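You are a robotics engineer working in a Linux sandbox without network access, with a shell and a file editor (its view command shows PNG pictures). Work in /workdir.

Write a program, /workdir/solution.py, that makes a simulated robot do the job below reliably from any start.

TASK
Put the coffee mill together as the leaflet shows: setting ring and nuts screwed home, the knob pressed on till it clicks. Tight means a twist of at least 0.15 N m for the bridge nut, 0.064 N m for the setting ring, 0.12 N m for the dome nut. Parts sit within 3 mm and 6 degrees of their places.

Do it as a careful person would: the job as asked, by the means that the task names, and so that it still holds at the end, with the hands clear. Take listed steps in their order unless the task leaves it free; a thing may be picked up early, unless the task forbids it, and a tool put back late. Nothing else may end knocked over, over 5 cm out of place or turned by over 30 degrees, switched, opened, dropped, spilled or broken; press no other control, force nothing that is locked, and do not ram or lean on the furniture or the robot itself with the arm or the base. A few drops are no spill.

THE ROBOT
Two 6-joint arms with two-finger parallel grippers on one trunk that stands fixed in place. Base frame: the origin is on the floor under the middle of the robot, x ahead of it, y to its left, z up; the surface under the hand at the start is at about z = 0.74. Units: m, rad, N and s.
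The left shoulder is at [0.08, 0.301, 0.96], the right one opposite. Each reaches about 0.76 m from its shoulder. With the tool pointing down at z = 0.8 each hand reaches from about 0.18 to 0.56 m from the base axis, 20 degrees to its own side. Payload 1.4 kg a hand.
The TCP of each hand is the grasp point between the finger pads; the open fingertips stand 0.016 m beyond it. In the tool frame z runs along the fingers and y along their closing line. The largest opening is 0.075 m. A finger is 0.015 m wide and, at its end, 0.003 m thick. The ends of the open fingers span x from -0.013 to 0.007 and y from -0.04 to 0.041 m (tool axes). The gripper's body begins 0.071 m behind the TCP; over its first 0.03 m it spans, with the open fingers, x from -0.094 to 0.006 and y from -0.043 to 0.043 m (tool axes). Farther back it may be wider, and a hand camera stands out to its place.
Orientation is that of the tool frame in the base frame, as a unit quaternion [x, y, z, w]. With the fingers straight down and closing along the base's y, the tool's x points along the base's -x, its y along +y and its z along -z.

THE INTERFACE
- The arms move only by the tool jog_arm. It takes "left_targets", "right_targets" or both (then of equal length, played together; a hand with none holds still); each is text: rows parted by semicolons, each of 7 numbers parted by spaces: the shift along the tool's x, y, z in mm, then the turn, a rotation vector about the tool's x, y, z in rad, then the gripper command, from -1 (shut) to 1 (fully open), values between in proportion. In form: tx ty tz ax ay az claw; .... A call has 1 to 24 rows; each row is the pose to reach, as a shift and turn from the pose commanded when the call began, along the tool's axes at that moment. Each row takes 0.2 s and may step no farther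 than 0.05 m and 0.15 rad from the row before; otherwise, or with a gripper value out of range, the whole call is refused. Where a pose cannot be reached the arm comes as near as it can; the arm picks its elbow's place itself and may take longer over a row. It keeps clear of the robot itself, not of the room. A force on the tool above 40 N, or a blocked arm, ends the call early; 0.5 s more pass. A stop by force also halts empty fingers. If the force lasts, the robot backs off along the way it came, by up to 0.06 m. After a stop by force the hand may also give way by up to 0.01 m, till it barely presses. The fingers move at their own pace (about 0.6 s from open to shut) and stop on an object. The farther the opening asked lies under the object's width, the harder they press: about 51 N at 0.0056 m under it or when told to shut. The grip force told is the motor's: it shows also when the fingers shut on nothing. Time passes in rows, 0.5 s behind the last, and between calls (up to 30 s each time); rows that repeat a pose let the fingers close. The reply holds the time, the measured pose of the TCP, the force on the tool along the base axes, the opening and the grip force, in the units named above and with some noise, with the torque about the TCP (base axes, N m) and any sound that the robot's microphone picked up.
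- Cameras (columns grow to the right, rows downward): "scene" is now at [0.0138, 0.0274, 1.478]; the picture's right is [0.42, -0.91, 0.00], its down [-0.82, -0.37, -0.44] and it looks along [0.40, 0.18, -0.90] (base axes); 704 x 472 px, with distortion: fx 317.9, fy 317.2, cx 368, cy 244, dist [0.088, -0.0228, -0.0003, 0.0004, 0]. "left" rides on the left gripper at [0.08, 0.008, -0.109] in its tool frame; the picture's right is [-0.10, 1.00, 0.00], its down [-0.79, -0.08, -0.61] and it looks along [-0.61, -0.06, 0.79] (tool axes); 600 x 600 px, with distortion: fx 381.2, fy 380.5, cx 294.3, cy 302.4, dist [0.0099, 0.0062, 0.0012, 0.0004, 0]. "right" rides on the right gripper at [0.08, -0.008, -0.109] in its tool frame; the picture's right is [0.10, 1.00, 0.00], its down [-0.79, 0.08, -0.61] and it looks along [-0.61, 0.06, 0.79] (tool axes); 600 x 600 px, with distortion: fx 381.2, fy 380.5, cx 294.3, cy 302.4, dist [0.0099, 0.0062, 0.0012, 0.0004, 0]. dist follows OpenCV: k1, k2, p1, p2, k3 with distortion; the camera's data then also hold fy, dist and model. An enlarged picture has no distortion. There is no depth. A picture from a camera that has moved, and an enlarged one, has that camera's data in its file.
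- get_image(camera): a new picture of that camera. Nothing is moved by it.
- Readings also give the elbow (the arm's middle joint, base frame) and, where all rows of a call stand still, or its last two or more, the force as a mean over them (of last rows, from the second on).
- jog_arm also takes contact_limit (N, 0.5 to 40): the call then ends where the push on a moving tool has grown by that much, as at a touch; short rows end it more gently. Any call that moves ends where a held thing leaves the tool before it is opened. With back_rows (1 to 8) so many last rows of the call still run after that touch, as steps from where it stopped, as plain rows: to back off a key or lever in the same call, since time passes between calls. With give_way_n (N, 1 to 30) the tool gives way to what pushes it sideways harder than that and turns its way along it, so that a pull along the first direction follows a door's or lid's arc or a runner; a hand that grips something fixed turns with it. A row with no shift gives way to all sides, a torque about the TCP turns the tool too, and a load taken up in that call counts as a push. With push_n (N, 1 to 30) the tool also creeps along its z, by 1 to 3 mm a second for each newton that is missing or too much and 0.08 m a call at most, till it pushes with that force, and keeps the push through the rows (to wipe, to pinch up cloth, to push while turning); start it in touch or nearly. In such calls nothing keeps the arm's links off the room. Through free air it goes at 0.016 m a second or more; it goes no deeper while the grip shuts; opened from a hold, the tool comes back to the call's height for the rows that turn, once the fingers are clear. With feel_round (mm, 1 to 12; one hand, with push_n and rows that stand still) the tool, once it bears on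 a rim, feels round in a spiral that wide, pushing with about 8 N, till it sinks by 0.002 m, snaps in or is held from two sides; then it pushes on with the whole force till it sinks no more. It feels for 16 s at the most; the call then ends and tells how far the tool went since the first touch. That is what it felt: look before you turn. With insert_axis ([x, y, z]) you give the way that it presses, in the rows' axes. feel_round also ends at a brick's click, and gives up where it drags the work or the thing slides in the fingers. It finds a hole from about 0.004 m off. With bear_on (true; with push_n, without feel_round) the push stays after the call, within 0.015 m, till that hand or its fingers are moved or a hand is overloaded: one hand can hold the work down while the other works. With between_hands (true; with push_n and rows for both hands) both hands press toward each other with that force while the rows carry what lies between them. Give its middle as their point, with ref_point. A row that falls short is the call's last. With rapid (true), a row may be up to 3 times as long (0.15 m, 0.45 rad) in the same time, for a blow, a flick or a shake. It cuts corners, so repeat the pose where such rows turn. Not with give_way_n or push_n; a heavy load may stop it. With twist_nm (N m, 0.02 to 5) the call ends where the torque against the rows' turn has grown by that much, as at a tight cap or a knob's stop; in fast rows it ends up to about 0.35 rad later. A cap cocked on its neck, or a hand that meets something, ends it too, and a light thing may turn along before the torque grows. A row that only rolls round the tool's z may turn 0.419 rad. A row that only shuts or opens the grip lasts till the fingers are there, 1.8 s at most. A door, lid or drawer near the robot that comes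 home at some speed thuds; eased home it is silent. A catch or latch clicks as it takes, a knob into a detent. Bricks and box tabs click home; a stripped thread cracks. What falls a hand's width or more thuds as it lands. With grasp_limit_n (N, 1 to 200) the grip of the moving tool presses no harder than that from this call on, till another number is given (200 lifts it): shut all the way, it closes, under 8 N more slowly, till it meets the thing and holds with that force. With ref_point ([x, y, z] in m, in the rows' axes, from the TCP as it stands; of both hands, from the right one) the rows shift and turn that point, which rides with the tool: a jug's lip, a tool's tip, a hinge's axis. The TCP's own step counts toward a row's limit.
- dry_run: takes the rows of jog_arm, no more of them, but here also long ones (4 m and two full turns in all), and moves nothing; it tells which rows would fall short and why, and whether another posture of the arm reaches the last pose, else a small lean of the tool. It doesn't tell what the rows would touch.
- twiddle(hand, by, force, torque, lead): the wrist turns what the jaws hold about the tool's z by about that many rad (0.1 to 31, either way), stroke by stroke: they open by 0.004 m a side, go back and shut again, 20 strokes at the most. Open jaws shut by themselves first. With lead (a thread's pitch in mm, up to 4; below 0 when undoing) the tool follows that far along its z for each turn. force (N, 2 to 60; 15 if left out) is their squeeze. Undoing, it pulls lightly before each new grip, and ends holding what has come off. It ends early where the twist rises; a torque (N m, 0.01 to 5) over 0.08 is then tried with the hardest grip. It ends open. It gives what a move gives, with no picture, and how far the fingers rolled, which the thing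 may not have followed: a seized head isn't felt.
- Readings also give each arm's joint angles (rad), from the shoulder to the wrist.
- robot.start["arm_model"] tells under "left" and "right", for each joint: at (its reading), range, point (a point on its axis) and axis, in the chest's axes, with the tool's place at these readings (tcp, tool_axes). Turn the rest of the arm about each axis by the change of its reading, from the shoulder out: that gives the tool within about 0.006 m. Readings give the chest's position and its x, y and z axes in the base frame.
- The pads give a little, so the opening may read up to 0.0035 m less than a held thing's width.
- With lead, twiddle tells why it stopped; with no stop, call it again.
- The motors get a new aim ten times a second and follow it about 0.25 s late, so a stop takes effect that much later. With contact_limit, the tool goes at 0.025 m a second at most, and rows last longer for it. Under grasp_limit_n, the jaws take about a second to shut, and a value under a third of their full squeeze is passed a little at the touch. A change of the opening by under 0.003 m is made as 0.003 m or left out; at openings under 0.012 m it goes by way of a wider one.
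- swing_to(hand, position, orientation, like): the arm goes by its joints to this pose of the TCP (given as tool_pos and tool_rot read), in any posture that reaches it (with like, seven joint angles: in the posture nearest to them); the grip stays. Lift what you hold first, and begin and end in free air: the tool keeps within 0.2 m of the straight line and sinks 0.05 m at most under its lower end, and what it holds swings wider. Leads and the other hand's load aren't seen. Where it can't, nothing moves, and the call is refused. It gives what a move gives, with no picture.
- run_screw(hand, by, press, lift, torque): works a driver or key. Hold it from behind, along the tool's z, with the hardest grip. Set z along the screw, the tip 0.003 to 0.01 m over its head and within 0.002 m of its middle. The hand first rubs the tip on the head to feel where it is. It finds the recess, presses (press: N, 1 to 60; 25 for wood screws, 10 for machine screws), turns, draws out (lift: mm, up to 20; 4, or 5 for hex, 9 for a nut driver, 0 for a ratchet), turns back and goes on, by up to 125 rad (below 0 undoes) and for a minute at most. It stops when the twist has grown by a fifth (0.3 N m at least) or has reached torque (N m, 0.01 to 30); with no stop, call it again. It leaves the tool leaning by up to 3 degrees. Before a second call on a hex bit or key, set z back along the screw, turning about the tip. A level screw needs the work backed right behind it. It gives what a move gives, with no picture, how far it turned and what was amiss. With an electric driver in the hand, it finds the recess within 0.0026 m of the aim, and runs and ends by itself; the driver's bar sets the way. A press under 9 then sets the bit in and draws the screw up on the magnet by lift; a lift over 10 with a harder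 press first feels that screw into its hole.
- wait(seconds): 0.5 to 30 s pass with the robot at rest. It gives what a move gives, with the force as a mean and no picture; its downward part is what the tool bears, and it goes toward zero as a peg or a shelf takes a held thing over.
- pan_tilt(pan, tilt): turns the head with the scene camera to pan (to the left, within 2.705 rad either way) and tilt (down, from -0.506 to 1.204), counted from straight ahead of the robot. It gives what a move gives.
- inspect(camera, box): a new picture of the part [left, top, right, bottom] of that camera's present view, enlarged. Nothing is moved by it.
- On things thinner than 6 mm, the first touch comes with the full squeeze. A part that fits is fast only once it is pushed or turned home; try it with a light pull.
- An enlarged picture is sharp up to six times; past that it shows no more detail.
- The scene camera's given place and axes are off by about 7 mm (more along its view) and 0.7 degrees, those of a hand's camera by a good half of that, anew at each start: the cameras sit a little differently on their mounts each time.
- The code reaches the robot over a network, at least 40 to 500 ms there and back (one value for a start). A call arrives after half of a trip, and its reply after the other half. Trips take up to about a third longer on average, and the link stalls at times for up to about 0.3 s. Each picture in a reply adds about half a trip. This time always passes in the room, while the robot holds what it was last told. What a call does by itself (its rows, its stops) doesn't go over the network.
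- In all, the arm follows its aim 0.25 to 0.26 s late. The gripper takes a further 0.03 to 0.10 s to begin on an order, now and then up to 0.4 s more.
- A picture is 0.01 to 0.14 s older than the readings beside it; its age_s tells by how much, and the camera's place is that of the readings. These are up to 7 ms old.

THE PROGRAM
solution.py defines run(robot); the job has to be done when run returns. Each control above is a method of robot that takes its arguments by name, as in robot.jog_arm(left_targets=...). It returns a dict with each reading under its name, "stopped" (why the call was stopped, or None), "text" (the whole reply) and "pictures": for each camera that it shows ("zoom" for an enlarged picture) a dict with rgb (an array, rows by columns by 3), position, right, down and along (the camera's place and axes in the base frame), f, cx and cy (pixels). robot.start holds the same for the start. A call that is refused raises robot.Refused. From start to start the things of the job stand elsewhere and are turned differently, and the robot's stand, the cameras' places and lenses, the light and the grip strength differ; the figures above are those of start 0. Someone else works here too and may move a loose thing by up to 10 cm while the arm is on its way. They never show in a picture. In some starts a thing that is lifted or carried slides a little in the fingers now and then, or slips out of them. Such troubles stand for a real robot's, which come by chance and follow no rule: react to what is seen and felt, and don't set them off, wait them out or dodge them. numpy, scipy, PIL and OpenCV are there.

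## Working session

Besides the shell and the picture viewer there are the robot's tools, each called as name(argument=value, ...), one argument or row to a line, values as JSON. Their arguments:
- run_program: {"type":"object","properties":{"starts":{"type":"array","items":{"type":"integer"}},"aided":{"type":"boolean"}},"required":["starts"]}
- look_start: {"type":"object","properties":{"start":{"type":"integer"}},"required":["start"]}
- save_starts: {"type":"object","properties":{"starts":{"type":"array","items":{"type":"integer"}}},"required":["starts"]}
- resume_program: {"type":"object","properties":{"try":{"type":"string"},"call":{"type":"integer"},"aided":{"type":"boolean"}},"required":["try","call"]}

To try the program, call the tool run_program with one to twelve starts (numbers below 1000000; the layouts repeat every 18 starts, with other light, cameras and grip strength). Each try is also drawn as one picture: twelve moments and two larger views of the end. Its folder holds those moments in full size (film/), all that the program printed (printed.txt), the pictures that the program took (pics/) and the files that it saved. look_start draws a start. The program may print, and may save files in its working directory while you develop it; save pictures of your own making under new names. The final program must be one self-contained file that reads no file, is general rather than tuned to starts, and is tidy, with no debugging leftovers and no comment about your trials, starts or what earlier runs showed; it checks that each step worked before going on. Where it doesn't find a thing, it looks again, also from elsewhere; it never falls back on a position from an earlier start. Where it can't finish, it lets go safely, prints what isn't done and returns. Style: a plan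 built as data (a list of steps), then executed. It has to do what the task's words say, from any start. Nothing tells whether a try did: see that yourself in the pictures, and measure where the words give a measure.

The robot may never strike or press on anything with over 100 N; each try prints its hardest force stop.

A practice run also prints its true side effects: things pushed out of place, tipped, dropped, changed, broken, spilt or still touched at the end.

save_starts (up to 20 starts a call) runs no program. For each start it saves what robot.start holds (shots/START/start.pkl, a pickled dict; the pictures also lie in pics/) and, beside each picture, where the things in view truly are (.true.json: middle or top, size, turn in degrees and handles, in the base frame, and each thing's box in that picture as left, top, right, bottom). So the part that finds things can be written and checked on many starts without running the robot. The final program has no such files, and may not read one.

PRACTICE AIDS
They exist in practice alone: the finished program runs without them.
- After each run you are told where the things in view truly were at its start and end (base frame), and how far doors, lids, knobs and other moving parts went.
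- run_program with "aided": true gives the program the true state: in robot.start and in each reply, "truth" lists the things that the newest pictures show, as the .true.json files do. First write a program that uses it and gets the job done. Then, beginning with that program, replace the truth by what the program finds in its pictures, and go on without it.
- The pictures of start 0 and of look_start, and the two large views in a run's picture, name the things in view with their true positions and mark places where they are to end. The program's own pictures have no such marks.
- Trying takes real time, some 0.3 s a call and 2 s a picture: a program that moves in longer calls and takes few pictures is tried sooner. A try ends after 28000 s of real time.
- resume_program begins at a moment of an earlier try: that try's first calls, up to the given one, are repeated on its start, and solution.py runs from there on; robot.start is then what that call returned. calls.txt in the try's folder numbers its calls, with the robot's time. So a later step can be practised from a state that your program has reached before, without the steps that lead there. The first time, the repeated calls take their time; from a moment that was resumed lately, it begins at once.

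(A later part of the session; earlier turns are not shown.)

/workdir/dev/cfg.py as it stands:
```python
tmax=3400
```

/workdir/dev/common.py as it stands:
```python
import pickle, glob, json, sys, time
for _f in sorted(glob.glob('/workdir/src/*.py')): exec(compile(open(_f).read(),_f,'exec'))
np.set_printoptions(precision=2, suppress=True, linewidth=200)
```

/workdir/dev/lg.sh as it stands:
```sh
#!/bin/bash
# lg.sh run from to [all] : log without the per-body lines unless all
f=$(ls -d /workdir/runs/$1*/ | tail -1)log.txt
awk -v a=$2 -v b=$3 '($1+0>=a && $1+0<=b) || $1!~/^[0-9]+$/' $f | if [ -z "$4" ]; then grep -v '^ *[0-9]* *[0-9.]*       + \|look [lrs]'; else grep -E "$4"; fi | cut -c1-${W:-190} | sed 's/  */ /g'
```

```bash
cd /workdir && cat src/72_search.py src/55_match.py; sed -n 1,82p src/40_shapes.py
```

```text
# ---------------------------------------------------------------- finding things in a picture

# The materials' colours (see hues) less that of the table, and how much they vary.
COLOURS = {'table': ((0, 0, 0), (0.035, 0.04, 0.25)), 'pine': ((-0.11, -0.02, 0.1), (0.03, 0.04, 0.25)),
           'paper': ((-0.21, -0.31, 0.25), (0.05, 0.06, 0.25)), 'black': ((-0.2, -0.33, -0.75), (0.06, 0.08, 0.35)),
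           'brass': ((0.12, 0.7, -0.4), (0.13, 0.27, 0.5)), 'copper': ((0.32, 0.27, -0.3), (0.1, 0.15, 0.4)),
           'oak': ((0.08, 0.08, -0.55), (0.05, 0.07, 0.33)), 'red': ((0.67, -0.26, -0.64), (0.14, 0.08, 0.35)),
           'steel': ((-0.13, -0.2, -0.1), (0.1, 0.15, 0.5)), 'walnut': ((0.14, -0.02, -0.95), (0.1, 0.15, 0.45))}
# The part of the room in which things are looked for: least and greatest x and y.
WORKPLACE = np.array([(0.13, -0.55), (0.74, 0.8)])


def hues(rgb):
    """The logarithms of red over green, of green over blue, and of green."""
    return cv2.transform(np.log(rgb.astype(np.float32) + 6), np.array([(1.0, -1, 0), (0, 1, -1), (0, 1, 0)]))


def density(colours, material):
    mean, deviations = np.float32(COLOURS[material])
    return np.exp(-0.5 * (((colours - mean) / deviations) ** 2).sum(-1)) / deviations.prod()


class Palette:
    """A small copy of a view: how much each pixel looks like each material, and which pixels are not yet explained."""

    def __init__(self, world, view, blinds):
        self.world, self.view = world, view
        zoom = view.f * max(-view.T[2, 2], 0.5) / (view.T[2, 3] - TABLE)
        self.scale = min(1.0, 500 / zoom)
        self.zoom = zoom * self.scale
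        small = cv2.resize(view.rgb, None, fx=self.scale, fy=self.scale, interpolation=cv2.INTER_AREA)
        self.free = cv2.erode(np.uint8(small.any(-1)), np.ones((3, 3)))
        self.cover(blinds + [(body.shape, body.T) for body in world.known() if body.kind not in BOARDS])
        colours = hues(small)
        colours -= self.cast(colours) if self.free.any() else 0
        densities = {material: density(colours, material) for material in COLOURS}
        wood = densities['table'] + densities['pine']
        self.likeness = {material: d / (wood + d * (material != 'pine') + 3) for material, d in densities.items()}
        top = cv2.morphologyEx(np.uint8(wood > 150), cv2.MORPH_OPEN, np.ones((9, 9)))
        if top.any():
            cv2.fillConvexPoly(top, cv2.convexHull(cv2.findNonZero(top)), 1)
            self.free &= cv2.dilate(top, np.ones((13, 13)))
        ground = view.on_level(np.argwhere(self.free >= 0)[:, ::-1] / self.scale, TABLE).reshape(*self.free.shape, 3)
        self.in_range = (np.abs(ground[..., :2] - WORKPLACE.mean(0)) < np.ptp(WORKPLACE, axis=0) / 2 + 0.03).all(-1)
        self.in_range &= np.linalg.norm(ground - view.T[:3, 3], axis=-1) < view.f / 900
        xx, xy, yy = gradients(np.log(np.float32(small) + 25))
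        self.edginess = np.dstack([xx, xy, yy]) * ((xx + yy) / ((xx + yy) ** 2 + 0.13 ** 4))[..., None]

    def cover(self, solids):
        """Nothing else is to be found where these solids show."""
        for shape, T in solids:
            tris = apply(inv(self.view.T) @ T, shape.tris)
            for tri in np.clip(self.view.pixels(tris[tris[..., 2].min(1) > 0.005]) * self.scale, -5000, 5000):
                cv2.fillConvexPoly(self.free, np.int32(np.rint(tri)), 0)

    def cast(self, colours):
        """The table's colour in this light."""
        rows, columns = (each[::7] for each in np.nonzero(self.free))
        ground = self.view.on_level(np.c_[columns, rows] / self.scale, TABLE)
        outward = (np.abs(ground[:, :2] - WORKPLACE.mean(0)) / np.ptp(WORKPLACE, axis=0)).max(1)
        middle = np.argsort(outward)[:max((outward < 0.5).sum() // 2, 50)]
        seen = colours[rows[middle], columns[middle]]
        pine = 0.02 + 0.96 * (self.world.floor(ground[middle]) > TABLE) if all(self.world[b].known for b in BOARDS) else 0.5
        return max((np.median(seen, 0) + (redder, 0, 0) for redder in np.arange(-0.04, 0.14, 0.01)), key=lambda cast:
                   np.log(pine * density(seen - cast, 'pine') + (1 - pine) * density(seen - cast, 'table') + 30).sum())

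    def likely_pixels(self, body):
        """Where a body's colours gather and, unless it is large, edges run all ways."""
        shape = body.shape

        def gathered(values):
            return cv2.GaussianBlur(np.float32(values), (0, 0), np.sqrt(shape.area.sum()) * self.zoom / 6.5)

        score = gathered(self.free * np.max([self.likeness[material] for material in set(shape.paint)], 0))
        if body.kind not in FACING:
            xx, xy, yy = gathered(self.edginess * cv2.erode(self.free, np.ones((5, 5)))[..., None]).transpose(2, 0, 1)
            score = (score + 0.05) * (xx + yy - np.hypot(xx - yy, 2 * xy)) * self.in_range
        spots = [at for at in summits(score, 4 if shape.radius > 0.07 else 8) if score[at] > score.max() / 20]
        if body.kind in BOARDS:
            spots = sorted(spots[:2], key=lambda at: at[1], reverse=body.kind == 'right board')[:1]
        return (np.reshape(spots, (-1, 2))[:, ::-1] + 0.5) / self.scale - 0.5

    def tint(self, shape, T):
        """How well the picture's colours go with a shape at T, from 0 to 1."""
        points, which = apply(T, shape.skin[0]), shape.skin[1]
        facing = np.maximum((unit(self.view.T[:3, 3] - points) * (shape.normals[which] @ T[:3, :3].T)).sum(1), 0)
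        pixels = self.view.project(points)
        columns, rows = np.clip((pixels + 0.5) * self.scale, 0, np.array(self.free.shape[::-1]) - 1).astype(int).T
        like = sum(self.likeness[material][rows, columns] * (shape.paint[which] == material) for material in set(shape.paint))
        shown = facing * self.view.within(pixels) * self.free[rows, columns]
        return float(like @ shown / max(shown.sum(), 0.6 * facing.sum()))


@dataclasses.dataclass
class Rest:
    """A way in which a shape may lie; by how much its height and tilt may differ from that, and how unusual it is."""
    shape: Shape
    middle: np.ndarray
    turn: np.ndarray
    rise: float
    tilt: float
    odd: float

    @property
    def T(self):
        return shift(*self.middle) @ self.turn @ shift(*-self.shape.centre)

    def doubt(self, aside):
        return about_point(apply(self.turn, self.shape.centre), (aside, aside, self.rise), (self.tilt, self.tilt, 0.2))


Find = collections.namedtuple('Find', 'merit fit rest')


class Search:
    """Finds things in a view. Colour suggests where to look; the outline tells what lies there, and how."""

    def __init__(self, eyes, view, by_colour=True):
        self.eyes, self.world, self.view, self.blinds = eyes, eyes.world, view, eyes.blinds(view)
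        self.palette = Palette(self.world, view, self.blinds) if by_colour else None

    def tint(self, shape, T):
        return self.palette.tint(shape, T) if self.palette else 1.0

    def off_fixtures(self, point):
        """How far a point is from the pegs and rests on the boards, seen from above."""
        boards = [self.world[name] for name in BOARDS if self.world[name].known]
        return min((np.hypot(*(apply(board.T, board.cloud) - point).T[:2]).min() for board in boards), default=1.0)

    def rests(self, body, pixel):
        """The ways in which a body may lie with its middle at a pixel."""
        world, view, shape = self.world, self.view, body.shape
        spot = view.on_level(pixel, TABLE + BOARD / 2 + min(shape.centre[2], 0.02))
        ring = level(circle(shape.radius + 0.004, 16), 0) * (shape.radius < 0.1)
        floors = world.floor(spot + ring)
        downhill = (floors.max() - floors) @ ring
        spot = view.on_level(pixel, TABLE + BOARD + REST + shape.centre[2])
        raised = body.kind in ON_RESTS and self.off_fixtures(spot) < 0.6 * shape.radius
        for T, leaning, odd in postures(body.kind, downhill):
            height = -apply(T, shape.corners - shape.centre)[:, 2].min()
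            floor = TABLE if leaning else world.floor(view.on_level([pixel], TABLE + BOARD + height))[0] + REST * raised
            tilt = 0.12 if norm(downhill) or abs(T[2, 2]) < 0.9 else 0.04 if body.kind in ON_RESTS else 0.01
            yield Rest(shape, view.on_level(pixel, floor + height), T, 0.005 if norm(downhill) else 0.0007, tilt, odd)

    def propped(self, rest, pixel):
        """The ways in which a rest may be tipped by something under one side."""
        radius = rest.shape.radius
        middle, most = self.view.on_level(pixel, rest.middle[2] + 0.005), min(0.02 / radius, 0.5)
        return [Rest(rest.shape, middle, turn(*way * most * share, spin) @ rest.turn, 0.005, 0.1, rest.odd + 0.05)
                for way in circle(1, 8) for share in (0.5, 1) for spin in (-0.08, 0, 0.08)]

    def guesses(self, body, pixel, reach, rests=None):
        """Each rest near a pixel, slid to where its outline lies best on the picture's edges, with a score."""
        view, shape, found = self.view, body.shape, []
        rests = rests or list(self.rests(body, pixel))
        size = shape.radius * view.f / max(apply(inv(view.T), rests[0].middle)[2], 0.05)
        scale = min(1.0, (36 if shape.radius > 0.05 else 22) / size)
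        edges = EdgeMap(view, pixel - 2 * size, pixel + 2 * size, scale)
        span = int(reach * size * scale) + 1
        for rest in rests:
            trace = Trace(view, shape, inv(view.T) @ rest.T, (), 60)
            if len(trace.points) > 15:
                score = edges.slide(trace.pixels, trace.normals, (span, span))
                at = np.unravel_index(score.argmax(), score.shape)
                rest.middle = view.on_level(pixel + (np.array(at[::-1]) - span) / scale, rest.middle[2])
                found.append((score[at] + 0.3 * min(self.tint(shape, rest.T), 0.6) - rest.odd, rest, 1.6 / scale))
        return sorted(found, key=first, reverse=True)

    def credit(self, body, fit, odd, others):
        """What a fit is worth as a find: less if its colours are wrong, if little of it shows, or if nothing can be there."""
        shape, T, shown = body.shape, self.view.T @ fit.T, 1.0
        middle = apply(T, shape.centre)
        if fit.quality and body.kind not in FACING:
            shown = min(share_shown(self.view, shape, fit.T, others) / 0.6, fit.crosswise() / 0.17, 1.0)
            odd += 0.6 * max(fit.lopsided() - 0.15, 0) + 0.1 * sum(norm(middle - spot) < 0.02 for spot in body.missed_at)
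            odd += 0.2 * (body.kind not in (*ON_RESTS, 'bush') and self.off_fixtures(middle) < 0.005)
        return (fit.merit() - odd) * shown * min(1.0, 0.25 + 5 * shape.radius + 1.6 * self.tint(shape, T))

    def best(self, body, pixels):
        """The best find of a body near any of the pixels."""
        view, shape, belief, camera = self.view, body.shape, self.world.belief, self.eyes.camera(self.view)
        others, axes = self.eyes.in_the_way(view, body, self.blinds), twice(view.T[:3, :3].T)

        def fitted(rest, start, width):
            frame = belief.fixed(rest.T).seen_from(camera)
            fit = Fit(view, shape, start, frame.T, axes @ rest.doubt(0.02) @ axes.T + belief.doubt(frame), others, width)
            return Find(self.credit(body, fit, rest.odd, others), fit, rest)

        def refined(finds):
            best = max(finds, key=first, default=Find(0.0, None, None))
            if best.merit < 0.2:
                return best
            starts, width = likely_starts(view, best.fit.trace, axes @ best.rest.doubt(0.1 * shape.radius) @ axes.T / 6)
            return max([best] + [fitted(best.rest, start, width) for start in starts], key=first)

        rough = sorted((guess for pixel in pixels for guess in self.guesses(body, pixel, 0.8)[:1]), key=first, reverse=True)
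        finds = [fitted(rest, inv(view.T) @ rest.T, width) for score, near, _ in rough[:3] if score > rough[0][0] - 0.15
                 for _, rest, width in self.guesses(body, view.project(near.middle), 0.25)[:6]]
        best = refined(finds)
        if 0.2 < best.merit < 0.5 and body.kind not in (*FACING, 'case'):
            pixel = view.pixels(apply(best.fit.T, shape.centre))
            propped = self.guesses(body, pixel, 0.25, self.propped(best.rest, pixel))[:4]
            best = max(best, refined([fitted(rest, inv(view.T) @ rest.T, width) for _, rest, width in propped]), key=first)
        return best

    def find(self, body):
        """Look for a body all over the view. Learn its pose if it is there, and keep a doubtful find as a hint."""
        find = self.best(body, self.palette.likely_pixels(body))
        if find.merit > (0.36 if body.shape.radius > 0.04 else 0.45) + 0.05 * (self.view.camera != 'scene'):
            self.adopt(body, find)
            self.palette.cover([] if body.kind in BOARDS else [(body.shape, body.T)])
        elif find.merit > 0.25:
            body.hints.append((find.merit, find.rest.middle))

    def adopt(self, body, find):
        before = self.world.belief.values.get(body.name, pose())
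        body.put(find.rest.T, find.rest.doubt(0.02))
        self.world.belief.learn(body.frame().seen_from(self.eyes.camera(self.view)).J, find.fit.information, find.fit.pull)
        self.world.keep_above_floor(body)
        if body.kind == 'case':
            askew = yaw_of(inv(body.local) @ before)
            covered = any(other.parent is body for other in self.world.known())
            body.respin(askew - wrap(askew, np.pi / 2 if covered else np.pi))
        self.view.T = self.eyes.camera(self.view).T
# ---------------------------------------------------------------- fitting a shape to a picture

class Trace:
    """The visible edges of a shape at T (camera's frame), and how a nudge of T would move them across themselves."""

    def __init__(self, view, shape, T, others, count=160):
        self.view, self.shape = view, shape
        self.points, self.edges = visible_edges(view, shape, T, others, count)
        self.move(T)

    def move(self, T):
        view, shape = self.view, self.shape
        self.T = T
        there = apply(T, self.points)
        self.pixels = view.pixels(there)
        self.normals = edge_normals(view, shape, T, self.points, self.edges)
        self.zoom = view.f / max(np.median(there[:, 2]), 0.03) if len(there) else 1.0
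        push = np.c_[self.normals, -(self.normals * there[:, :2]).sum(1) / there[:, 2]] * view.f / there[:, 2:]
        twist = np.cross(there - T[:3, 3], push)
        if shape.turned:
            twist -= np.outer(twist @ T[:3, 2], T[:3, 2])
        swell = (push * (unit(shape.sides[self.edges].sum(1)) @ T[:3, :3].T)).sum(1)
        self.slopes = np.c_[push, twist, swell]


class Fit:
    """A shape drawn onto the edges of a picture, beginning at start. It is expected at mean, with that doubt.

    A seventh unknown lets the shape swell a little, so that bevels and glare do not pass for distance."""

    def __init__(self, view, shape, start, mean, doubt, others, width):
        stiffness = np.linalg.inv(np.pad(doubt, (0, 1)) + spread([2e-5] * 3, [2e-4] * 3, 1.5e-4))
        trace = Trace(view, shape, start, others)
        self.T, self.quality, self.trace = start, 0.0, trace
        finest = max(0.8, 0.16 * MM * trace.zoom)
        widths = np.geomspace(max(width, finest), finest, 2 + int(2 * np.log2(max(width / finest, 1))))
        for k, width in enumerate(widths):
            if k and k == len(widths) - 2:
                trace = Trace(view, shape, self.T, others)
            if len(trace.points) < 12:
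                return
            trace.move(self.T)
            J = trace.slopes
            offsets, strengths = peaks(view.contrast(trace.pixels, trace.normals, int(3 * width + 2)))
            home, step = np.r_[gap(self.T, mean), 0], np.zeros(7)
            for _ in range(4):
                near = strengths * np.exp(-0.5 * ((offsets - (J @ step)[:, None]) / width) ** 2)
                total = near.sum(1)
                found, trust = (near * offsets).sum(1) / (total + 1e-12), total / (total + 0.15)
                weights = trust * min(0.25, 16 / len(J)) / width ** 2
                information, pull = J.T @ (J * weights[:, None]), J.T @ (weights * found)
                step = np.linalg.solve(information * 8 + stiffness, pull * 8 + stiffness @ home)
            self.T = nudged(self.T, step[:6])
        self.trace, self.hits = trace, near.max(1)
        self.quality = float(self.hits.mean())
        share = information[:6, 6] / (information[6, 6] + stiffness[6, 6])
        self.information = information[:6, :6] - np.outer(share, information[6, :6])
        self.pull = pull[:6] - share * pull[6] - self.information @ home[:6]
        moved = np.linalg.solve(self.information + stiffness[:6, :6], self.pull)
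        self.surprise = float(moved @ stiffness[:6, :6] @ moved)

    def merit(self):
        return self.quality - 0.006 * self.surprise if self.quality else -1.0

    def lopsided(self):
        """By how much the edges are seen less well on the worst side of the outline than overall."""
        sides = np.maximum(unit(self.trace.pixels - self.trace.pixels.mean(0)) @ circle(1, 12).T, 0) ** 2
        return self.quality - (self.hits @ sides / (sides.sum(0) + 1e-9)).min()

    def crosswise(self):
        """The share of the edges seen that run across the most of them: 0 for lines that run side by side, 0.5 for a circle."""
        return np.linalg.eigvalsh((self.trace.normals.T * self.hits) @ self.trace.normals)[0] / self.hits.sum()


def likely_starts(view, trace, doubt, count=3):
    """Poses within the doubt at which the traced edges lie best on those of the picture."""
    T, pixels = trace.T, trace.pixels
    there = apply(T, trace.points)
    centre = there.mean(0)
    flat = np.c_[np.eye(2), -centre[:2] / centre[2]] * view.f / centre[2]
    slide = flat @ np.c_[np.eye(3), -skew(centre - T[:3, 3])]
    scatter = slide @ doubt @ slide.T + np.eye(2)
    gain = doubt @ slide.T @ np.linalg.inv(scatter)
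    sizes, ways = np.linalg.eigh(doubt - gain @ slide @ doubt)
    root = ways * np.sqrt(np.maximum(sizes, 0))
    _, bends, modes = np.linalg.svd(trace.slopes[:, :6] @ root / np.sqrt(len(pixels)), full_matrices=False)
    scale = min(1.0, 1 / (trace.shape.grain * trace.zoom) * 1.3, 3.0 / max(bends[0], 1e-3))
    steps = [np.linspace(-2.4, 2.4, n + 1)[:-1] + 2.4 / n for n in np.clip(bends[:3] * scale, 0, 3).round().astype(int) * 2 + 1]
    reach = np.minimum(np.sqrt(np.diag(scatter)) * 3.5 + 2, 200)
    edges = EdgeMap(view, pixels.min(0) - reach - 3 * bends[0], pixels.max(0) + reach + 3 * bends[0], scale)
    reach = np.ceil(reach * scale).astype(int)
    shifts = np.stack(np.meshgrid(*(np.arange(-r, r + 1) / scale for r in reach)), -1)
    unlikely = 0.006 * np.einsum('ijk,kl,ijl->ij', shifts, np.linalg.inv(scatter), shifts)
    some = np.linspace(0, len(pixels) - 1, min(len(pixels), 70)).astype(int)
    found = []
    for amounts in itertools.product(*steps):
        bend = root @ modes[:3].T @ amounts
        score = edges.slide(view.pixels(apply(nudged(T, bend), trace.points[some])), trace.normals[some], reach)
        score = score - unlikely - 0.006 * np.dot(amounts, amounts)
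        found += [(score[at], bend + gain @ shifts[at]) for at in summits(score, count)]
    found.sort(key=first, reverse=True)
    kept = []
    for score, nudge in found:
        apart = (np.sqrt(np.mean((trace.slopes[:, :6] @ (nudge - other)) ** 2)) * scale > 1.6 for other in kept)
        if len(kept) < count and score > found[0][0] - 0.12 and all(apart):
            kept.append(nudge)
    return [nudged(T, nudge) for nudge in kept], 1.6 / scale


def summits(score, count):
    """Where a table has its highest local maxima."""
    score = np.ascontiguousarray(score, np.float32)
    rows, columns = np.nonzero(score >= cv2.dilate(score, np.ones((5, 5), np.uint8)))
    best = np.argsort(-score[rows, columns])[:count]
    return list(zip(rows[best], columns[best]))


def match(view, shape, T, doubt, others):
    """The best fit of a shape that is expected at T (camera's frame), or None if too little of it shows."""
    trace = Trace(view, shape, T, others)
    if len(trace.points) < 16:
        return None
    slopes = trace.slopes[:, :6]
    width = 1.5 * np.sqrt(np.mean(((slopes @ doubt) * slopes).sum(1)))
    starts = [T]
    if width > max(2.0, 0.6 * shape.grain * trace.zoom):
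        starts, width = likely_starts(view, trace, doubt)
    return max((Fit(view, shape, start, T, doubt, others, width) for start in starts), key=Fit.merit)


def preference(view, shape, poses, others, apart):
    """By how much the edges that only the first of two poses has are seen better than those that only the second has."""
    traces, seen = [Trace(view, shape, T, others, 700) for T in poses], []
    for trace, other in (traces, traces[::-1]):
        own = cKDTree(other.pixels).query(trace.pixels)[0] > apart * trace.zoom
        offsets, strengths = peaks(view.contrast(trace.pixels, trace.normals, 6))
        hits = (strengths * np.exp(-0.5 * (offsets / max(0.35 * apart * trace.zoom, 0.8)) ** 2)).max(1)
        seen.append(np.mean([*hits[own], *[0.3] * 6]))
    return seen[0] - seen[1]
# ---------------------------------------------------------------- what the things look like (mm)

def case_shape():
    plate, hole, seat = rounded(123.7, 123.7, 6.0, 7), circle(17.5), circle(22.4)
    top = [level(hole, 57.8), level(plate, 57.8), level(plate, 71.8), level(seat, 71.9), level(seat, 61.9),
           level(hole, 61.9), level(hole, 57.8)]
    pillars = [('brass', lathe([(5.7, 71.8), (5.7, 108.1), (0, 108.1)], 20, (x, 0))) for x in (-51, 51)]
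    studs = [('steel', lathe([(2.7, 108.1), (2.7, 127.3), (1.9, 128.4), (0, 128.4)], 16, (x, 0))) for x in (-51, 51)]
    wood = [slab(rounded(126.6, 126.6, 1.0), 2.6, 9.8), block(-54.6, -45.4, -54.6, 54.6, 9.8, 57.8),
            block(45.4, 54.6, -54.6, 54.6, 9.8, 57.8), block(-45.4, 45.4, 45.4, 54.5, 9.8, 57.8), np.array(top)]
    bar = ('black', block(-45, 45, -8.8, 8.8, 53, 57.7))
    return Shape([('walnut', piece) for piece in wood] + pillars + studs + [bar], [level(circle(4.7), 57.8)])


def drawer_shape():
    outer, inner = rounded(87.6, 94.5) - (0, 47.2), rounded(78.0, 89.7) - (0, 49.6)
    box = capped(level(outer, 0.2), level(outer, 37.5), level(inner, 37.5), level(inner, 5.0))
    knob = lathe([(4.0, 0), (4.0, 10.4), (8.9, 10.4), (8.9, 19.9), (0, 19.9)], 20) @ rot((np.pi / 2, 0, 0)).T
    return Shape([('walnut', block(-49.6, 49.6, -101.7, -94.5, 0.3, 43.5)), ('brass', knob + (0, -101.7, 24.0)),
                  ('oak', box)])


def bridge_shape():
    a = np.linspace(-np.pi / 2, np.pi / 2, 9)
    b = np.linspace(0.75, np.pi - 0.75, 8)
    half = np.vstack([np.c_[np.cos(a), np.sin(a)] * 10.8 + (51, 0), np.c_[np.cos(b), np.sin(b)] * 15.85])
    holes = [circle(7.6), circle(3.8, 16, (-51, 0)), circle(3.8, 16, (51, 0))]
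    return Shape([('black', slab(np.vstack([half, -half]), 0.5, 7.7))], [level(hole, 7.7) for hole in holes])


def crank_shape():
    return Shape([('black', lathe([(0, 0.2), (11.8, 0.2), (11.8, 9.5), (0, 9.5)])),
                  ('black', block(10, 76, -5.7, 5.7, 5.2, 8.4)),
                  ('black', lathe([(0, 5.2), (8.9, 5.2), (8.9, 9.0), (0, 9.0)], 24, (82, 0))),
                  ('steel', lathe([(2.7, 9.0), (2.7, 26.6), (0, 26.6)], 16, (82, 0)))],
                 [level(rounded(6.1, 6.1), 9.5)])


def board_shape(*fixtures):
    return Shape([('pine', piece) for piece in (slab(rounded(279.3, 299.7), 0.2, 9.6), *fixtures)])


def peg(x, y, *profile):
    return lathe([*profile, (0, profile[-1][1])], 16, (x, y))


def turned(paint, profile):
    return Shape([(paint, profile)], turned=True)


SHAPES = {
    'case': case_shape(),
    'drawer': drawer_shape(),
    'ring burr': turned('steel', lathe([(15.0, 0), (21.8, 0), (21.8, 17.4), (21.3, 17.9), (18.7, 17.9), (15.0, 0)], 36)),
    'spindle': turned('steel', lathe([(0, 0), (4.0, 0), (4.0, 5.0), (13.5, 5.0), (13.5, 10.0), (6.7, 27.0), (3.9, 27.0),
                                      (3.9, 82.2), (3.1, 83.0), (3.1, 94.1), (2.4, 94.1), (2.4, 103.2), (0, 103.2)], 20)),
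    'funnel': turned('brass', lathe([(22.6, 0.3), (26.0, 0.3), (26.0, 8.5), (41.8, 35.8), (39.7, 35.8), (22.6, 8.7),
                                     (22.6, 0.3)], 44)),
    'bridge': bridge_shape(),
    'bush': turned('copper', lathe([(4.4, 0.2), (6.9, 0.2), (6.9, 6.2), (10.9, 6.2), (10.9, 14.0), (10.3, 14.8),
                                    (4.4, 14.8), (4.4, 0.2)])),
    'bridge nut': turned('brass', tube(3.5, 9.6, 10.9, 0.6)),
    'thrust washer': turned('red', tube(4.6, 14.0, 1.9)),
    'setting ring': turned('brass', tube(4.3, 17.75, 8.9, 0.7)),
    'lock washer': turned('steel', tube(4.6, 11.9, 1.8)),
    'crank': crank_shape(),
    'dome nut': turned('steel', lathe([(0, 9), (2.9, 9), (2.9, 0), (8.9, 0), (8.9, 8), (8.05, 13), (4.0, 15.8), (0, 15.8)])),
    'knob': turned('walnut', lathe([(0, 0.2), (8.4, 0.2), (9.0, 6.6), (13.5, 21.0), (13.8, 23.6), (11.5, 31.2),
                                    (5.8, 33.9), (0, 34.8)])),
    'left board': board_shape(lathe([(9, 9.6), (9, 20), (4.5, 20), (4.5, 9.6)], 16, (92, 8)),
                              block(28, 36, -84, -48, 9.6, 19), block(88, 96, -84, -48, 9.6, 19)),
    'right board': board_shape(peg(-13.5, 92.5, (8, 9.6), (8, 19), (3.8, 19), (3.8, 23)),
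                               peg(-92, 4.5, (8, 9.6), (8, 19), (3.8, 19), (3.8, 23)), peg(-92, 90, (3.5, 9.6), (3.5, 23)),
                               block(-18, -10, -10, 18, 9.6, 19), block(47, 55, -10, 18, 9.6, 24)),
    'leaflet': Shape([('paper', capped(*(np.array([(x, -96.5, 0), (x, 96.5, 0), (x, 50, 265)], float)
                                         for x in (-210, 210))))]),
}
NAMES = [name for kind in SHAPES for name in ((kind + ' 1', kind + ' 2') if kind == 'bridge nut' else (kind,))]
# What the heavier things weigh in the hand (kg), and where (mm).
MASSES = {'case': (0.45, (0, 0, 40)), 'drawer': (0.08, (0, -60, 15)), 'ring burr': (0.08, (0, 0, 8)), 'spindle': (0.08, (0, 0, 27)),
          'funnel': (0.08, (0, 0, 20)), 'bridge': (0.1, (0, 0, 4)), 'setting ring': (0.06, (0, 0, 4)),
          'crank': (0.05, (27, 0, 7))}
```

```bash
cd /workdir && cat dev/main.py; wc -l dev/hooks.py; cat dev/replay.py; cat dev/mk.sh; nproc
```

```text
CFG={}; exec(open('/workdir/dev/cfg.py').read(),CFG)
@guarded
def run(robot):
    k=0
    if robot.start['t']>1: w,rig,eyes,k=restore(robot,CFG['ck'])
    else: w=Dev.world=World(robot.start); rig=Rig(robot,w); eyes=Eyes(rig)
    mill=Mill(Hands(rig,eyes))
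    try:
        for k in range(k,min(len(PLAN),CFG.get('stop',99))):
            log('STEP',k,PLAN[k].action,PLAN[k].name); carry_out(mill,PLAN[k]); checkpoint(w,eyes,k+1)
        say('ALL DONE; troubles',getattr(Dev,'troubles',0))
    except Trouble as e: say('FAILED',k,PLAN[k].name,e)
    if 'stop' not in CFG: withdraw(mill.hands)
192 dev/hooks.py
# helpers to replay a snapshot: w,eyes,view=scene(run,n)
import sys; ARGS=sys.argv[1:]; __name__='x'
exec(open('/workdir/dev/dims.py').read())
np.set_printoptions(precision=3,suppress=True,linewidth=200)
class R: start=pickle.load(open('/workdir/shots/0/start.pkl','rb'))
def scene(run,n):
    run='/workdir/runs/'+run; s=pickle.load(open(f'{run}/snap/{n:04d}.pkl','rb')); w=World(R.start); eyes=Eyes(Rig(R,w))
    w.belief.P*=0
    for k,T in s['bodies'].items(): w[k].put(T,spread([5e-4]*3,[.004]*3))
    v=load_view(run,n,s['camera']); v.T=s['T']; eyes.camera=lambda view: w.belief.fixed(s['T'])
    for h,(T,o,q) in s['arms'].items():
        a=w.arms[h]; a.q,a.opening=q,o; a.frame=lambda q=None,T=T: w.belief.fixed(T)
    return w,eyes,v,s
#!/bin/bash
# mk.sh layouts... : mock them on two cores
cd /workdir; printf '%s\n' "$@" | xargs -P2 -I{} sh -c 'python3 dev/mock.py cks/L{}.pkl 2>&1 | tail -3' | sed -u 's/no way to bring the [a-z 12]* to its place/NOWAY/g; s/ | drawer | ring/ | burr/; s/ | dome | drawer//'
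2
```

```bash
cd /workdir && cat dev/hooks.py | cut -c1-260; cat dev/build.py
```

```text
# ======================= DEV ONLY
import pickle, time, os, json
np.set_printoptions(precision=2, suppress=True, linewidth=220)
TRUE_NAMES={'mill case':'case','grounds drawer':'drawer','burr spindle':'spindle','mill funnel':'funnel','bearing bridge':'bridge','spindle bush':'bush','mill crank':'crank','crank knob':'knob','crank parts board':'right board','burr parts board':'left board',
class Dev:
    n=0; t=0; truth={}; out=None; calls=[]; world=None; cpu0=time.process_time(); draw=True
def log(*a):
    if Dev.out is None: Dev.out=open('log.txt','w')
    print(f'{Dev.n:4d} {Dev.t:6.1f}',*a,file=Dev.out,flush=True)
def say(*a): log(*a); print(Dev.n,*a)
def mm(g): return np.r_[g[:3]*1e3,np.degrees(g[3:])]
def note_truth(r):
    seen={}
    for t in r.get('truth') or []: seen.setdefault(TRUE_NAMES.get(t['name'],t['name']),[]).append(dict(t,n=Dev.n))
    Dev.truth.update(seen)
class Spy:
    def __init__(s,robot): s.r=robot; s.start=robot.start; s.Refused=robot.Refused; note_truth(robot.start)
    def __getattr__(s,name):
        def f(**k):
            Dev.n+=1
            if Dev.t>CFG.get('tmax',2400): raise RuntimeError('time cap')
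            try: r=getattr(s.r,name)(**k)
            except s.Refused as e: log('REFUSED',name,e); Dev.calls.append(dict(n=Dev.n,name=name,args=k,refused=str(e))); raise
            Dev.t=r.get('t',Dev.t); note_truth(r)
            w=Dev.world
            Dev.calls.append(dict(n=Dev.n,name=name,args=k,reply={a:b for a,b in r.items() if a not in('pictures','text')},before={h:(a.q.copy(),a.aim.copy()) for h,a in w.arms.items()} if w else None))
            odd={a:b for a,b in r.items() if b is not None and a not in('text','pictures','truth','t','chest position','chest axes','head pan, tilt','stops so far') and not a.startswith(('left_','right_')) and 'joints allow' not in a}
            if odd and name not in('inspect','get_image'): log('  ',name,odd)
            return r
        return f
def true_gap(body):
    ts=Dev.truth.get(body.kind)
    if not ts: return ''
    T=body.T; c=apply(T,body.shape.centre); t=min(ts,key=lambda t:norm(t['centre']-c))
    if t['n']!=Dev.n: return ''
    d=(c-t['centre'])*1e3
    return f"err {d[0]:.1f} {d[1]:.1f} {d[2]:.1f} tilt {np.degrees(angle(T[:3,2],UP)):.1f}/{t['tilt']}"+('' if body.shape.turned else f" yaw {np.degrees(wrap(yaw_of(T)-np.radians(t['yaw']))):.1f}")
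def overlay(view,traces,name):
    im=(255*(view.rgb/255)**.65).astype(np.uint8)
    for fit,ok in traces:
        if fit is None: continue
        tr=fit.trace
        if not len(tr.points): continue
        px=view.pixels(apply(fit.T,tr.points)); hits=getattr(fit,'hits',np.zeros(len(px)))
        if len(hits)!=len(px): hits=np.zeros(len(px))
        for x,h in zip(px,hits): cv2.circle(im,tuple(np.rint(x*16).astype(int)),12,((0,255,0) if h>.4 else (0,160,255)) if ok else (255,0,255),-1,cv2.LINE_AA,4)
    os.makedirs('ov',exist_ok=True); cv2.imwrite(f'ov/{name}.jpg',im[...,::-1],[cv2.IMWRITE_JPEG_QUALITY,88])
_match=match
def match(view,shape,T,doubt,others,*a,**k):
    fit=_match(view,shape,T,doubt,others,*a,**k); Dev.fit=fit; Dev.args=(T,doubt); return fit
_measure=Eyes.measure
def measure(self,view,body,blinds,*a,**k):
    Dev.fit=None; r=_measure(self,view,body,blinds,*a,**k); f=Dev.fit
    if f is not None:
        view.__dict__.setdefault('traces',[]).append((f,r.good))
        view.__dict__.setdefault('cases',[]).append(dict(name=body.name,kind=body.kind,T=Dev.args[0],doubt=Dev.args[1],fit=f.T,q=f.quality,ok=r.good))
        log(f"      {'+' if r.good else '-'} {body.name:14s} n{len(f.trace.points):3d} q{f.quality:.2f} s{getattr(f,'surprise',0):4.1f} mv",mm(gap(Dev.args[0],f.T)).round(1),true_gap(body))
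    return r
Eyes.measure=measure
def snapshot(view):
    w=Dev.world; os.makedirs('snap',exist_ok=True)
    pickle.dump(dict(n=Dev.n,camera=view.camera,T=view.T,cases=view.__dict__.get('cases',[]),bodies={b.name:b.T for b in w.known()},arms={h:(a.T,a.opening,a.q) for h,a in w.arms.items()},truth={k:v for k,v in Dev.truth.items() if v[0]['n']==Dev.n}),open(f'snap
_take=Eyes.take_in
def take_in(self,view,*a,**k):
    log('   look',view.camera,f'f{view.f:.0f}'); r=_take(self,view,*a,**k)
    if Dev.draw: overlay(view,view.__dict__.get('traces',[]),f'{Dev.n:04d}')
    snapshot(view); return r
Eyes.take_in=take_in
_ff=Eyes.find_fingers
def find_fingers(self,arm):
    _ff(self,arm); f=Dev.fit; log('fingers',arm.hand,f'q{f.quality:.2f}',mm(gap(arm.mount,self.belief.values[arm.hand+' camera']))); overlay(f.trace.view,[(f,True)],f'{Dev.n:04d}')
Eyes.find_fingers=find_fingers
_settle=Rig.settle
def settle(self,arm,goal,point=pose(),*a,**k):
    n=Dev.n; g=mm(gap(arm.T@point,goal)); r=_settle(self,arm,goal,point,*a,**k); log('   settle',r,Dev.n-n,g.round(1),'->',mm(gap(arm.T@point,goal)).round(1)); return r
Rig.settle=settle
def put_from_truth(world,things):
    nuts=0
    for t in things:
        name=TRUE_NAMES.get(t['name'],t['name'])
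        if name=='bridge nut': nuts+=1; name+=f' {nuts}'
        if name not in world.bodies: continue
        b=world[name]; R=rot([0,0,np.radians(t['yaw'])]); c=np.array(t['centre'])
        T=pose(R,[c[0],c[1],t['foot_top_z'][0]]) if name in BOARDS else pose(R,c-R@b.shape.centre)
        if t['tilt'] not in (0,180): continue
        b.put(T,spread(.002,.002,.0003,.001,.001,.02))
def finish():
    pickle.dump(Dev.calls,open('calls.pkl','wb')); say('cpu',round(time.process_time()-Dev.cpu0),'t',Dev.t)
def guarded(f):
    def run(robot):
        import traceback
        try: f(Spy(robot))
        except Exception: log(traceback.format_exc()); print(traceback.format_exc()[-200:])
        finish()
    return run
def checkpoint(w,eyes,extra=None):
    os.makedirs('ck',exist_ok=True); nm=lambda p: None if p is None else getattr(p,'hand',None) or p.name
    pickle.dump(dict(n=Dev.n,values=w.belief.values,slots=w.belief.slots,P=w.belief.P,bodies={b.name:(b.known,nm(b.parent)) for b in w.bodies.values()},
        arms={h:dict({k:getattr(a,k) for k in('q','aim','lead','opening','asked','mount')},load=nm(a.load),grip=a.grip and a.grip.__dict__) for h,a in w.arms.items()},
        whole={c:{k:x for k,x in v.__dict__.items() if k not in('rgb','tone','traces','cases')} for c,v in eyes.whole.items()},extra=extra),open(f'ck/{Dev.n}.pkl','wb')); log('CHECKPOINT',Dev.n,extra)
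def restore(robot,path):
    d=pickle.load(open(path,'rb')); real=robot.start; robot.start=pickle.load(open('/workdir/shots/0/start.pkl','rb')); Dev.n=d['n']
    w=Dev.world=World(robot.start); rig=Rig(robot,w); eyes=Eyes(rig); robot.start=rig.reply=real
    w.belief.values,w.belief.slots,w.belief.P=d['values'],d['slots'],d['P']; get=lambda n: None if n is None else w.arms.get(n) or w[n]
    for n,(k,p) in d['bodies'].items(): w[n].known,w[n].parent=k,get(p)
    for h,a in d['arms'].items():
        w.arms[h].__dict__.update(a); w.arms[h].load=get(a['load'])
        if a['grip']: g=w.arms[h].grip=Grip.__new__(Grip); g.__dict__.update(a['grip'])
    for c,v in d['whole'].items(): eyes.whole[c].__dict__.update(v)
    return w,rig,eyes,d['extra']
_route=route
def route(world,body,goal,*a,**k):
    t=time.process_time(); r=_route(world,body,goal,*a,**k); arm,grip,tool,stop=r
    log('ROUTE',body.name,arm.hand,f'lean {np.degrees(angle(tool[:3,2],-UP)):.0f}','direct' if stop is goal else stop.poses[0][:3,3].round(2),inverse(arm.hand,tool),f'{time.process_time()-t:.1f}s'); return r
_take_body=Hands.take
def take(self,arm,body,grip,*a,**k):
    _take_body(self,arm,body,grip,*a,**k); log('took',body.name,arm.opening,self.rig.reply[arm.hand+'_grasp_force'],mm(gap(inv(grip.tool),body.local)).round(1))
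Hands.take=take
def tr(kind): return [(t['centre'],t['yaw'],t['tilt']) for t in Dev.truth.get(kind,[]) if t['n']>Dev.n-4]
def wrap_log(cls,name,f):
    old=getattr(cls,name)
    def new(self,*a,**k):
        r=old(self,*a,**k); f(self,r,*a,**k); return r
    setattr(cls,name,new)
def stat(rig,arm):
    r=rig.reply; return 'Mz',r[arm.hand+'_ft_torque'][2],'F',np.array(r[arm.hand+'_force']),'lead',(arm.lead*1e3).round(0),'open',arm.opening,r[arm.hand+'_grasp_force']
wrap_log(Screwing,'twist',lambda s,r: log('TWIST',round(r,2),*stat(s.rig,s.arm)))
wrap_log(Screwing,'roll',lambda s,r,to,pitch=0,pace=0: pitch and log('ROLL',r,round(s.last-s.first,1),*stat(s.rig,s.arm)))
wrap_log(Screwing,'regrip',lambda s,r,*a: log('OVER',np.array(s.mill.offset(s.step)),[t for k in(s.body.kind,'spindle','case') for t in [[(round(x['centre'][2]*1e3),x['yaw']) for x in Dev.truth.get(k,[])]]]))
wrap_log(Mill,'line_up',lambda s,r,arm,goal,*a: log('LINED',arm.load.name,mm(gap(arm.load.T,goal())).round(1),'z',round((inv(s.case.T)@arm.load.T)[2,3]*1e3,1)))
wrap_log(Mill,'enter',lambda s,r,arm,goal,step,mouth,*a,**k: log('PASSED' if r else 'BLOCKED',mouth,mm(gap(arm.load.T,goal(mouth))).round(1),*stat(s.rig,arm)))
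wrap_log(Hands,'let_go',lambda s,r,arm,*a: log('LETGO'))
for _n in('slide','shut','lower','screw','press','point'): wrap_log(Mill,_n,lambda s,r,step,*a: log('DONE',step.action,step.name,np.array(s.offset(step)),tr(s.world[step.name].kind)))
_fs=Eyes.follow_slide
def follow_slide(self,view,body,pinch):
    P=self.belief.P.copy(); _fs(self,view,body,pinch)
    if np.abs(P-self.belief.P).max()>0: log('SLIDE?',body.name)
Eyes.follow_slide=follow_slide
wrap_log(Rig,'press',lambda s,r,arm,force,*a,**k: norm(force)>2 and log('PRESS',force,r,arm.T[:3,3]*1e3,*stat(s,arm)))
wrap_log(Turning,'end_at',lambda s,r,roll: log('ENDAT',round(roll,2),round(s.rolled(),2),s.arm.opening,tr('spindle'),tr('crank'),np.degrees(yaw_of(s.arm.T))))
_steady=Screwing.steady
def steady(self):
    t=time.process_time(); _steady(self); log('STEADY',self.first,self.last,self.helper.q,'lean',np.degrees(angle(self.helper.T[:3,2],-UP)),self.helper.opening,time.process_time()-t)
Screwing.steady=steady
_anchor=Rig.anchor
def anchor(self,arm):
    q,l,t=arm.q,arm.lead,Dev.t; _anchor(self,arm); False and log('ANCHOR',arm.hand,(l*1e3).round(0),((arm.q-q)*1e3).round(0),round(Dev.t-t,1))
Rig.anchor=anchor
def _tinit(self,*a): Exception.__init__(self,*a); log('TROUBLE',*a); Dev.troubles=getattr(Dev,'troubles',0)+1
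Trouble.__init__=_tinit
_best=Search.best
def best(self,body,px):
    t=time.process_time(); r=_best(self,body,px); log(f'      ? {body.name} m{r.merit:.2f} q{r.fit.quality if r.fit else 0:.2f}',r.rest and r.rest.middle.round(3),f'{time.process_time()-t:.1f}s')
    if r.fit: self.view.__dict__.setdefault('traces',[]).append((r.fit,r.merit>.45))
    return r
Search.best=best
wrap_log(Search,'adopt',lambda s,r,body,find: (log('FOUND',body.name,round(find.merit,2),apply(body.T,body.shape.centre).round(3),last_gap(body)),s.view.camera!='scene' and overlay(s.view,s.view.traces,f'{Dev.n:04d}')))
def last_gap(body):
    ts=Dev.truth.get(body.kind)
    if not ts: return ''
    T=body.T; c=apply(T,body.shape.centre); t=min(ts,key=lambda t:norm(t['centre']-c)); d=(c-t['centre'])*1e3
    return f"err {d[0]:.0f} {d[1]:.0f} {d[2]:.0f} tilt {np.degrees(angle(T[:3,2],UP)):.0f}/{t['tilt']}"+('' if body.shape.turned else f" yaw {np.degrees(wrap(yaw_of(T)-np.radians(t['yaw']))):.0f}")
wrap_log(Finder,'search',lambda s,r,view: (overlay(view,view.__dict__.get('traces',[]),f'{Dev.n:04d}'),log('MISSING',[b.name for b in s.missing()])))
wrap_log(Finder,'confirm',lambda s,r,arm,body: log('CONFIRM',body.name,r,last_gap(body)))
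wrap_log(Finder,'face_case',lambda s,r: log('FACED',last_gap(s.world['case'])))
wrap_log(Finder,'view_of',lambda s,r,arm,point,*a: log('VIEW',arm.hand,point.round(2),r is not None,arm.q))
wrap_log(Hands,'lift',lambda s,r,arm,way: log('LIFTED',arm.load.name,mm(gap(inv(arm.grip.tool),arm.load.local)).round(1),*stat(s.rig,arm)))
wrap_log(Hands,'put_down',lambda s,r,arm,*a: log('PUT'))
_pref=preference
def preference(*a):
    r=_pref(*a); log('VOTE',round(r,2)); return r
_sites=sites
def sites(w):
    t=time.process_time(); P,c=_sites(w); k=c.argmin(); log('SITES',P[0][:2,3],round(np.degrees(yaw_of(P[0]))),c[0].round(1),'best',P[k][:2,3],round(np.degrees(yaw_of(P[k]))),c[k].round(1),len(c),f'{time.process_time()-t:.1f}s'); return P,c
def rel_err(w,body):
    tb,tc=Dev.truth.get(body.kind),Dev.truth.get('case')
    if not tb or tb[0]['n']!=Dev.n: return np.full(3,np.nan)
    c=apply(body.T,body.shape.centre); t=min(tb,key=lambda t:norm(t['centre']-c)); k=w['case']
    return (c-t['centre']-(apply(k.T,(0,0,.064))-tc[0]['centre']))*1e3
_glance=Eyes.glance
def glance(self,body,dry=False):
    b=self.belief; keep=dict(b.values),b.P.copy(); rel=lambda: apply(inv(self.world['case'].T)@body.T,body.shape.centre)*1e3
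    r0=rel(); r=_glance(self,body); d=self.world['case'].T[:3,:3]@(rel()-r0); e=rel_err(self.world,body)
    log('GLANCE',dry,body.name,round(r[body].quality,2) if body in r else None,'before',(e-d).round(1),'after',e.round(1),'sight',body.parent.T[:3,:3]@SIGHT)
    if dry: b.values.update(keep[0]); b.P=keep[1]
    return r
Eyes.glance=glance
def _dry(s,r,arm,goal,*a):
    if getattr(Dev,'lastgrip',None) is not arm.grip: Dev.lastgrip=arm.grip; s.eyes.glance(arm.load,True)
if os.path.exists('/workdir/dev/DRY'): wrap_log(Mill,'line_up',_dry)
wrap_log(Mill,'sight_crank',lambda s,r,arm: log('CRANK',r,last_gap(s.world['crank'])))
wrap_log(Eyes,'measure_all',lambda s,r,view,bodies,b: (r[0]<=.44 or hasattr(view,'low')) and view.f<450 and view.camera!='scene' and (setattr(view,'low',1),log('RELOC',round(r[0],2),bodies[0].name)))
import sys, glob
# python3 dev/build.py [dev files...]  -> solution.py
parts=[open(f).read().strip('\n') for f in sorted(glob.glob('/workdir/src/*.py'))]+[open(f).read() for f in sys.argv[1:]]
open('/workdir/solution.py','w').write('\n\n\n'.join(parts)+'\n')
```

```bash
cd /workdir && cat dev/mock.py | cut -c1-240; cat dev/why.py | cut -c1-240; ls runs/037_start163/ck; W=150 dev/lg.sh 037_start163 1192 1260 'TROUB|ROUTE|STEP|took' | head -20
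```

```text
# kinematic mock: python3 dev/mock.py CHECKPOINT [stop]  -> runs the rest of the plan without pictures
import os,sys
os.makedirs('/tmp/mock%d'%os.getpid(),exist_ok=True); CK=[os.path.abspath(a) for a in sys.argv[1:] if a.endswith('pkl')]; os.chdir('/tmp/mock%d'%os.getpid())
exec(open('/workdir/dev/common.py').read()); exec(compile(open('/workdir/dev/hooks.py').read(),'hooks','exec'))
class R: start=pickle.load(open('/workdir/shots/0/start.pkl','rb'))
class All(dict):
    def __contains__(s,k): return True
def command(s,arm,aims,**k):
    arm.q=np.array(aims[-1]); arm.aim=forward(arm.hand,arm.q); arm.lead*=0; arm.opening=arm.asked or Dev.width; s.heard='snap'; return True
def follow(s,arm,path,*a,**k):
    if leeway(np.array(path)).min()<=1e-4: OUT.append(f'!limit{np.argmin(np.minimum(path[-1]-LIMITS[:,0],LIMITS[:,1]-path[-1]))+1}')
    return command(s,arm,path)
Rig.command,Rig.follow=command,follow; Rig.anchor=Rig.press=lambda *a,**k: True
Rig.settle=lambda s,arm,goal,point=pose(),**k: follow(s,arm,[arm.solve(goal@inv(point))])
Eyes.glance=Eyes.picture=Eyes.follow_slide=lambda *a,**k: None; Eyes.take_in=lambda s,*a,**k: {b:1 for b in s.world.bodies.values()}; Finder.confirm=Finder.face_case=Mill.sight_crank=lambda *a: True
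_tk=Hands.take
def take(s,arm,body,grip): Dev.width=grip.width; _tk(s,arm,body,grip); OUT.append(arm.hand[0].upper()+f'{np.degrees(angle(arm.T[:3,2],-UP)):.0f}')
Hands.take=take
wrap_log(Hands,'let_go',lambda s,r,arm,*a: OUT.append(f'>{np.degrees(angle(arm.T[:3,2],-UP)):.0f}e{arm.q[2]:.1f}'))
_rg=Turning.regrip
def regrip(s,*a): Dev.width=s.width-.001; _rg(s,*a)
Turning.regrip=Screwing.regrip=regrip
def srun(s):
    Dev.width=.035
    if s.step.held: s.steady()
    else: s.rig.park(s.helper)
    s.come_down(s.first); s.body.sink(s.mill.offset(s.step)[1]*MM); OUT.append(f'stroke{abs(s.last-s.first):.1f}')
Screwing.run=srun
def seek(s,b):
    if not b.known: raise Trouble('unknown')
Finder.seek=seek
_rt=route
def route(w,body,goal,*a):
    try: return _rt(w,body,goal,*a)
    except Trouble:
        g=grips_for(body)
        for nm,st in(('from',Station(spun(levelled(body.T),24) if body.shape.turned else [body.T])),('to',goal)):
            for arm in w.arms.values():
                h=Holds(w,arm,st,g,w.obstacles(arm,body,arms=False)); n=np.isfinite(h.costs).sum(); at=h.best(); OUT.append(f'{nm}{arm.hand[0]}:{n}/{at and round(h.costs[at],1)}')
        OUT.append(f'spots{len(free_spots(w,body)[0])}'); raise
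for ck in CK:
    w,rig,eyes,k0=restore(R,ck); mill=Mill(Hands(rig,eyes)); OUT=[ck.split('/')[-1][:-4]]; t0=time.time()
    for st in PLAN[k0:int(os.environ.get('STOP',99))]:
        OUT.append('| '+st.name.replace('bridge nut ','nut').split()[0][:6])
        try: getattr(mill,st.action)(st)
        except Trouble as e:
            OUT.append(f'**{e}**')
            for a in w.arms.values(): a.load=None; a.q=np.array([-SIDES[a.hand]*1.6,.35,1.4,1.3,0,0])
            if st.action in('lower','screw','key','press','slide'): w[st.name].put(inv(mill.case.T)@mill.place(st,st.seat),spread([1e-3]*6),mill.case)
        if st.action=='stand': OUT.append(f"@{mill.case.T[0,3]:.2f},{mill.case.T[1,3]:.2f},{np.degrees(yaw_of(mill.case.T)):.0f} c{_sites(w)[1][0]:.1f}")
    print(*OUT,f'{time.time()-t0:.0f}s',flush=True)
# why.py LAYOUT name : why grips fail
import os,sys
CK=os.path.abspath(f'cks/L{sys.argv[1]}.pkl' if sys.argv[1].isdigit() else sys.argv[1]); os.chdir('/tmp')
exec(open('/workdir/dev/common.py').read()); exec(compile(open('/workdir/dev/hooks.py').read(),'hooks','exec'))
class R: start=pickle.load(open('/workdir/shots/0/start.pkl','rb'))
w,rig,eyes,k0=restore(R,CK); body=w[sys.argv[2]]; g=grips_for(body); os.environ.get('FLAT') and body.level_at(.74); print(body.name,apply(body.T,body.shape.centre).round(3)*1e3,body.T[:3,2])
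st=as_it_lies(w,body); rows=[]
for arm in w.arms.values():
    ob=w.obstacles(arm,body,arms=False); h=Holds(w,arm,st,g,ob)
    for at in zip(*np.nonzero(np.isfinite(h.costs))):
        T,gr=h.tools[at],g[at[1]]; stops=T,T@shift(z=-.3*gr.back),T@shift(z=-gr.back),shift(*st.way)@T
        v=np.array([(*w.clearance(arm.hand,s,gr.opening,ob,floor=False),leeway(arm.solve(s)),off_body(arm.hand,arm.solve(s),gr.opening)) for s in stops]); l=np.r_[w.headroom(T,gr.opening)[0],v.min(0)]
        rows.append((((l-(.0002,.0003,.006,.015,.013))/(1,1,3,20,3)).min(),arm.hand,round(np.degrees(angle(T[:3,2],-UP))),(l*1e3).round(1),v.argmin(0),arm.solve(T)))
for r in sorted(rows,key=lambda r:-r[0])[:int(os.environ.get('N',3))]: print(*r[1:])
110.pkl
1192.pkl
156.pkl
171.pkl
210.pkl
263.pkl
308.pkl
340.pkl
383.pkl
508.pkl
633.pkl
680.pkl
69.pkl
901.pkl
938.pkl
986.pkl
1192 1700.4 STEP 16 press knob
1192 1700.4 ROUTE knob right lean 22 [ 0.25 -0.06 0.75] [ 0.83 0.96 1.39 1.17 -0.07 -0.55] 2.0s
1197 1710.4 ROUTE knob left lean 39 [0.48 0.14 0.74] [-0.9 0.58 2.07 -0.02 0.48 0.69] 5.1s
1201 1725.1 TROUBLE no free way for the left arm
1201 1725.1 ROUTE knob left lean 39 [0.48 0.14 0.74] [-0.9 0.58 2.07 -0.02 0.48 0.69] 4.7s
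1202 1740.1 TROUBLE no free way for the left arm
1202 1740.1 ROUTE knob left lean 39 [0.48 0.14 0.74] [-0.9 0.58 2.07 -0.02 0.48 0.69] 5.2s
1203 1755.5 TROUBLE no free way for the left arm
1203 1755.5 ROUTE knob left lean 39 [0.48 0.14 0.74] [-0.9 0.58 2.07 -0.02 0.48 0.69] 5.2s
1204 1771.0 TROUBLE no free way for the left arm
1204 1771.0 ROUTE knob left lean 39 [0.48 0.14 0.74] [-0.9 0.58 2.07 -0.02 0.48 0.69] 5.1s
1205 1785.9 TROUBLE no free way for the left arm
1205 1785.9 ROUTE knob left lean 39 [0.48 0.14 0.74] [-0.9 0.58 2.07 -0.02 0.48 0.69] 4.8s
1206 1800.6 TROUBLE no free way for the left arm
1206 1800.6 ROUTE knob left lean 39 [0.48 0.14 0.74] [-0.9 0.58 2.07 -0.02 0.48 0.69] 5.0s
1207 1815.5 TROUBLE no free way for the left arm
1207 1815.5 ROUTE knob left lean 39 [0.48 0.14 0.74] [-0.9 0.58 2.07 -0.02 0.48 0.69] 5.1s
1208 1830.7 TROUBLE no free way for the left arm
```

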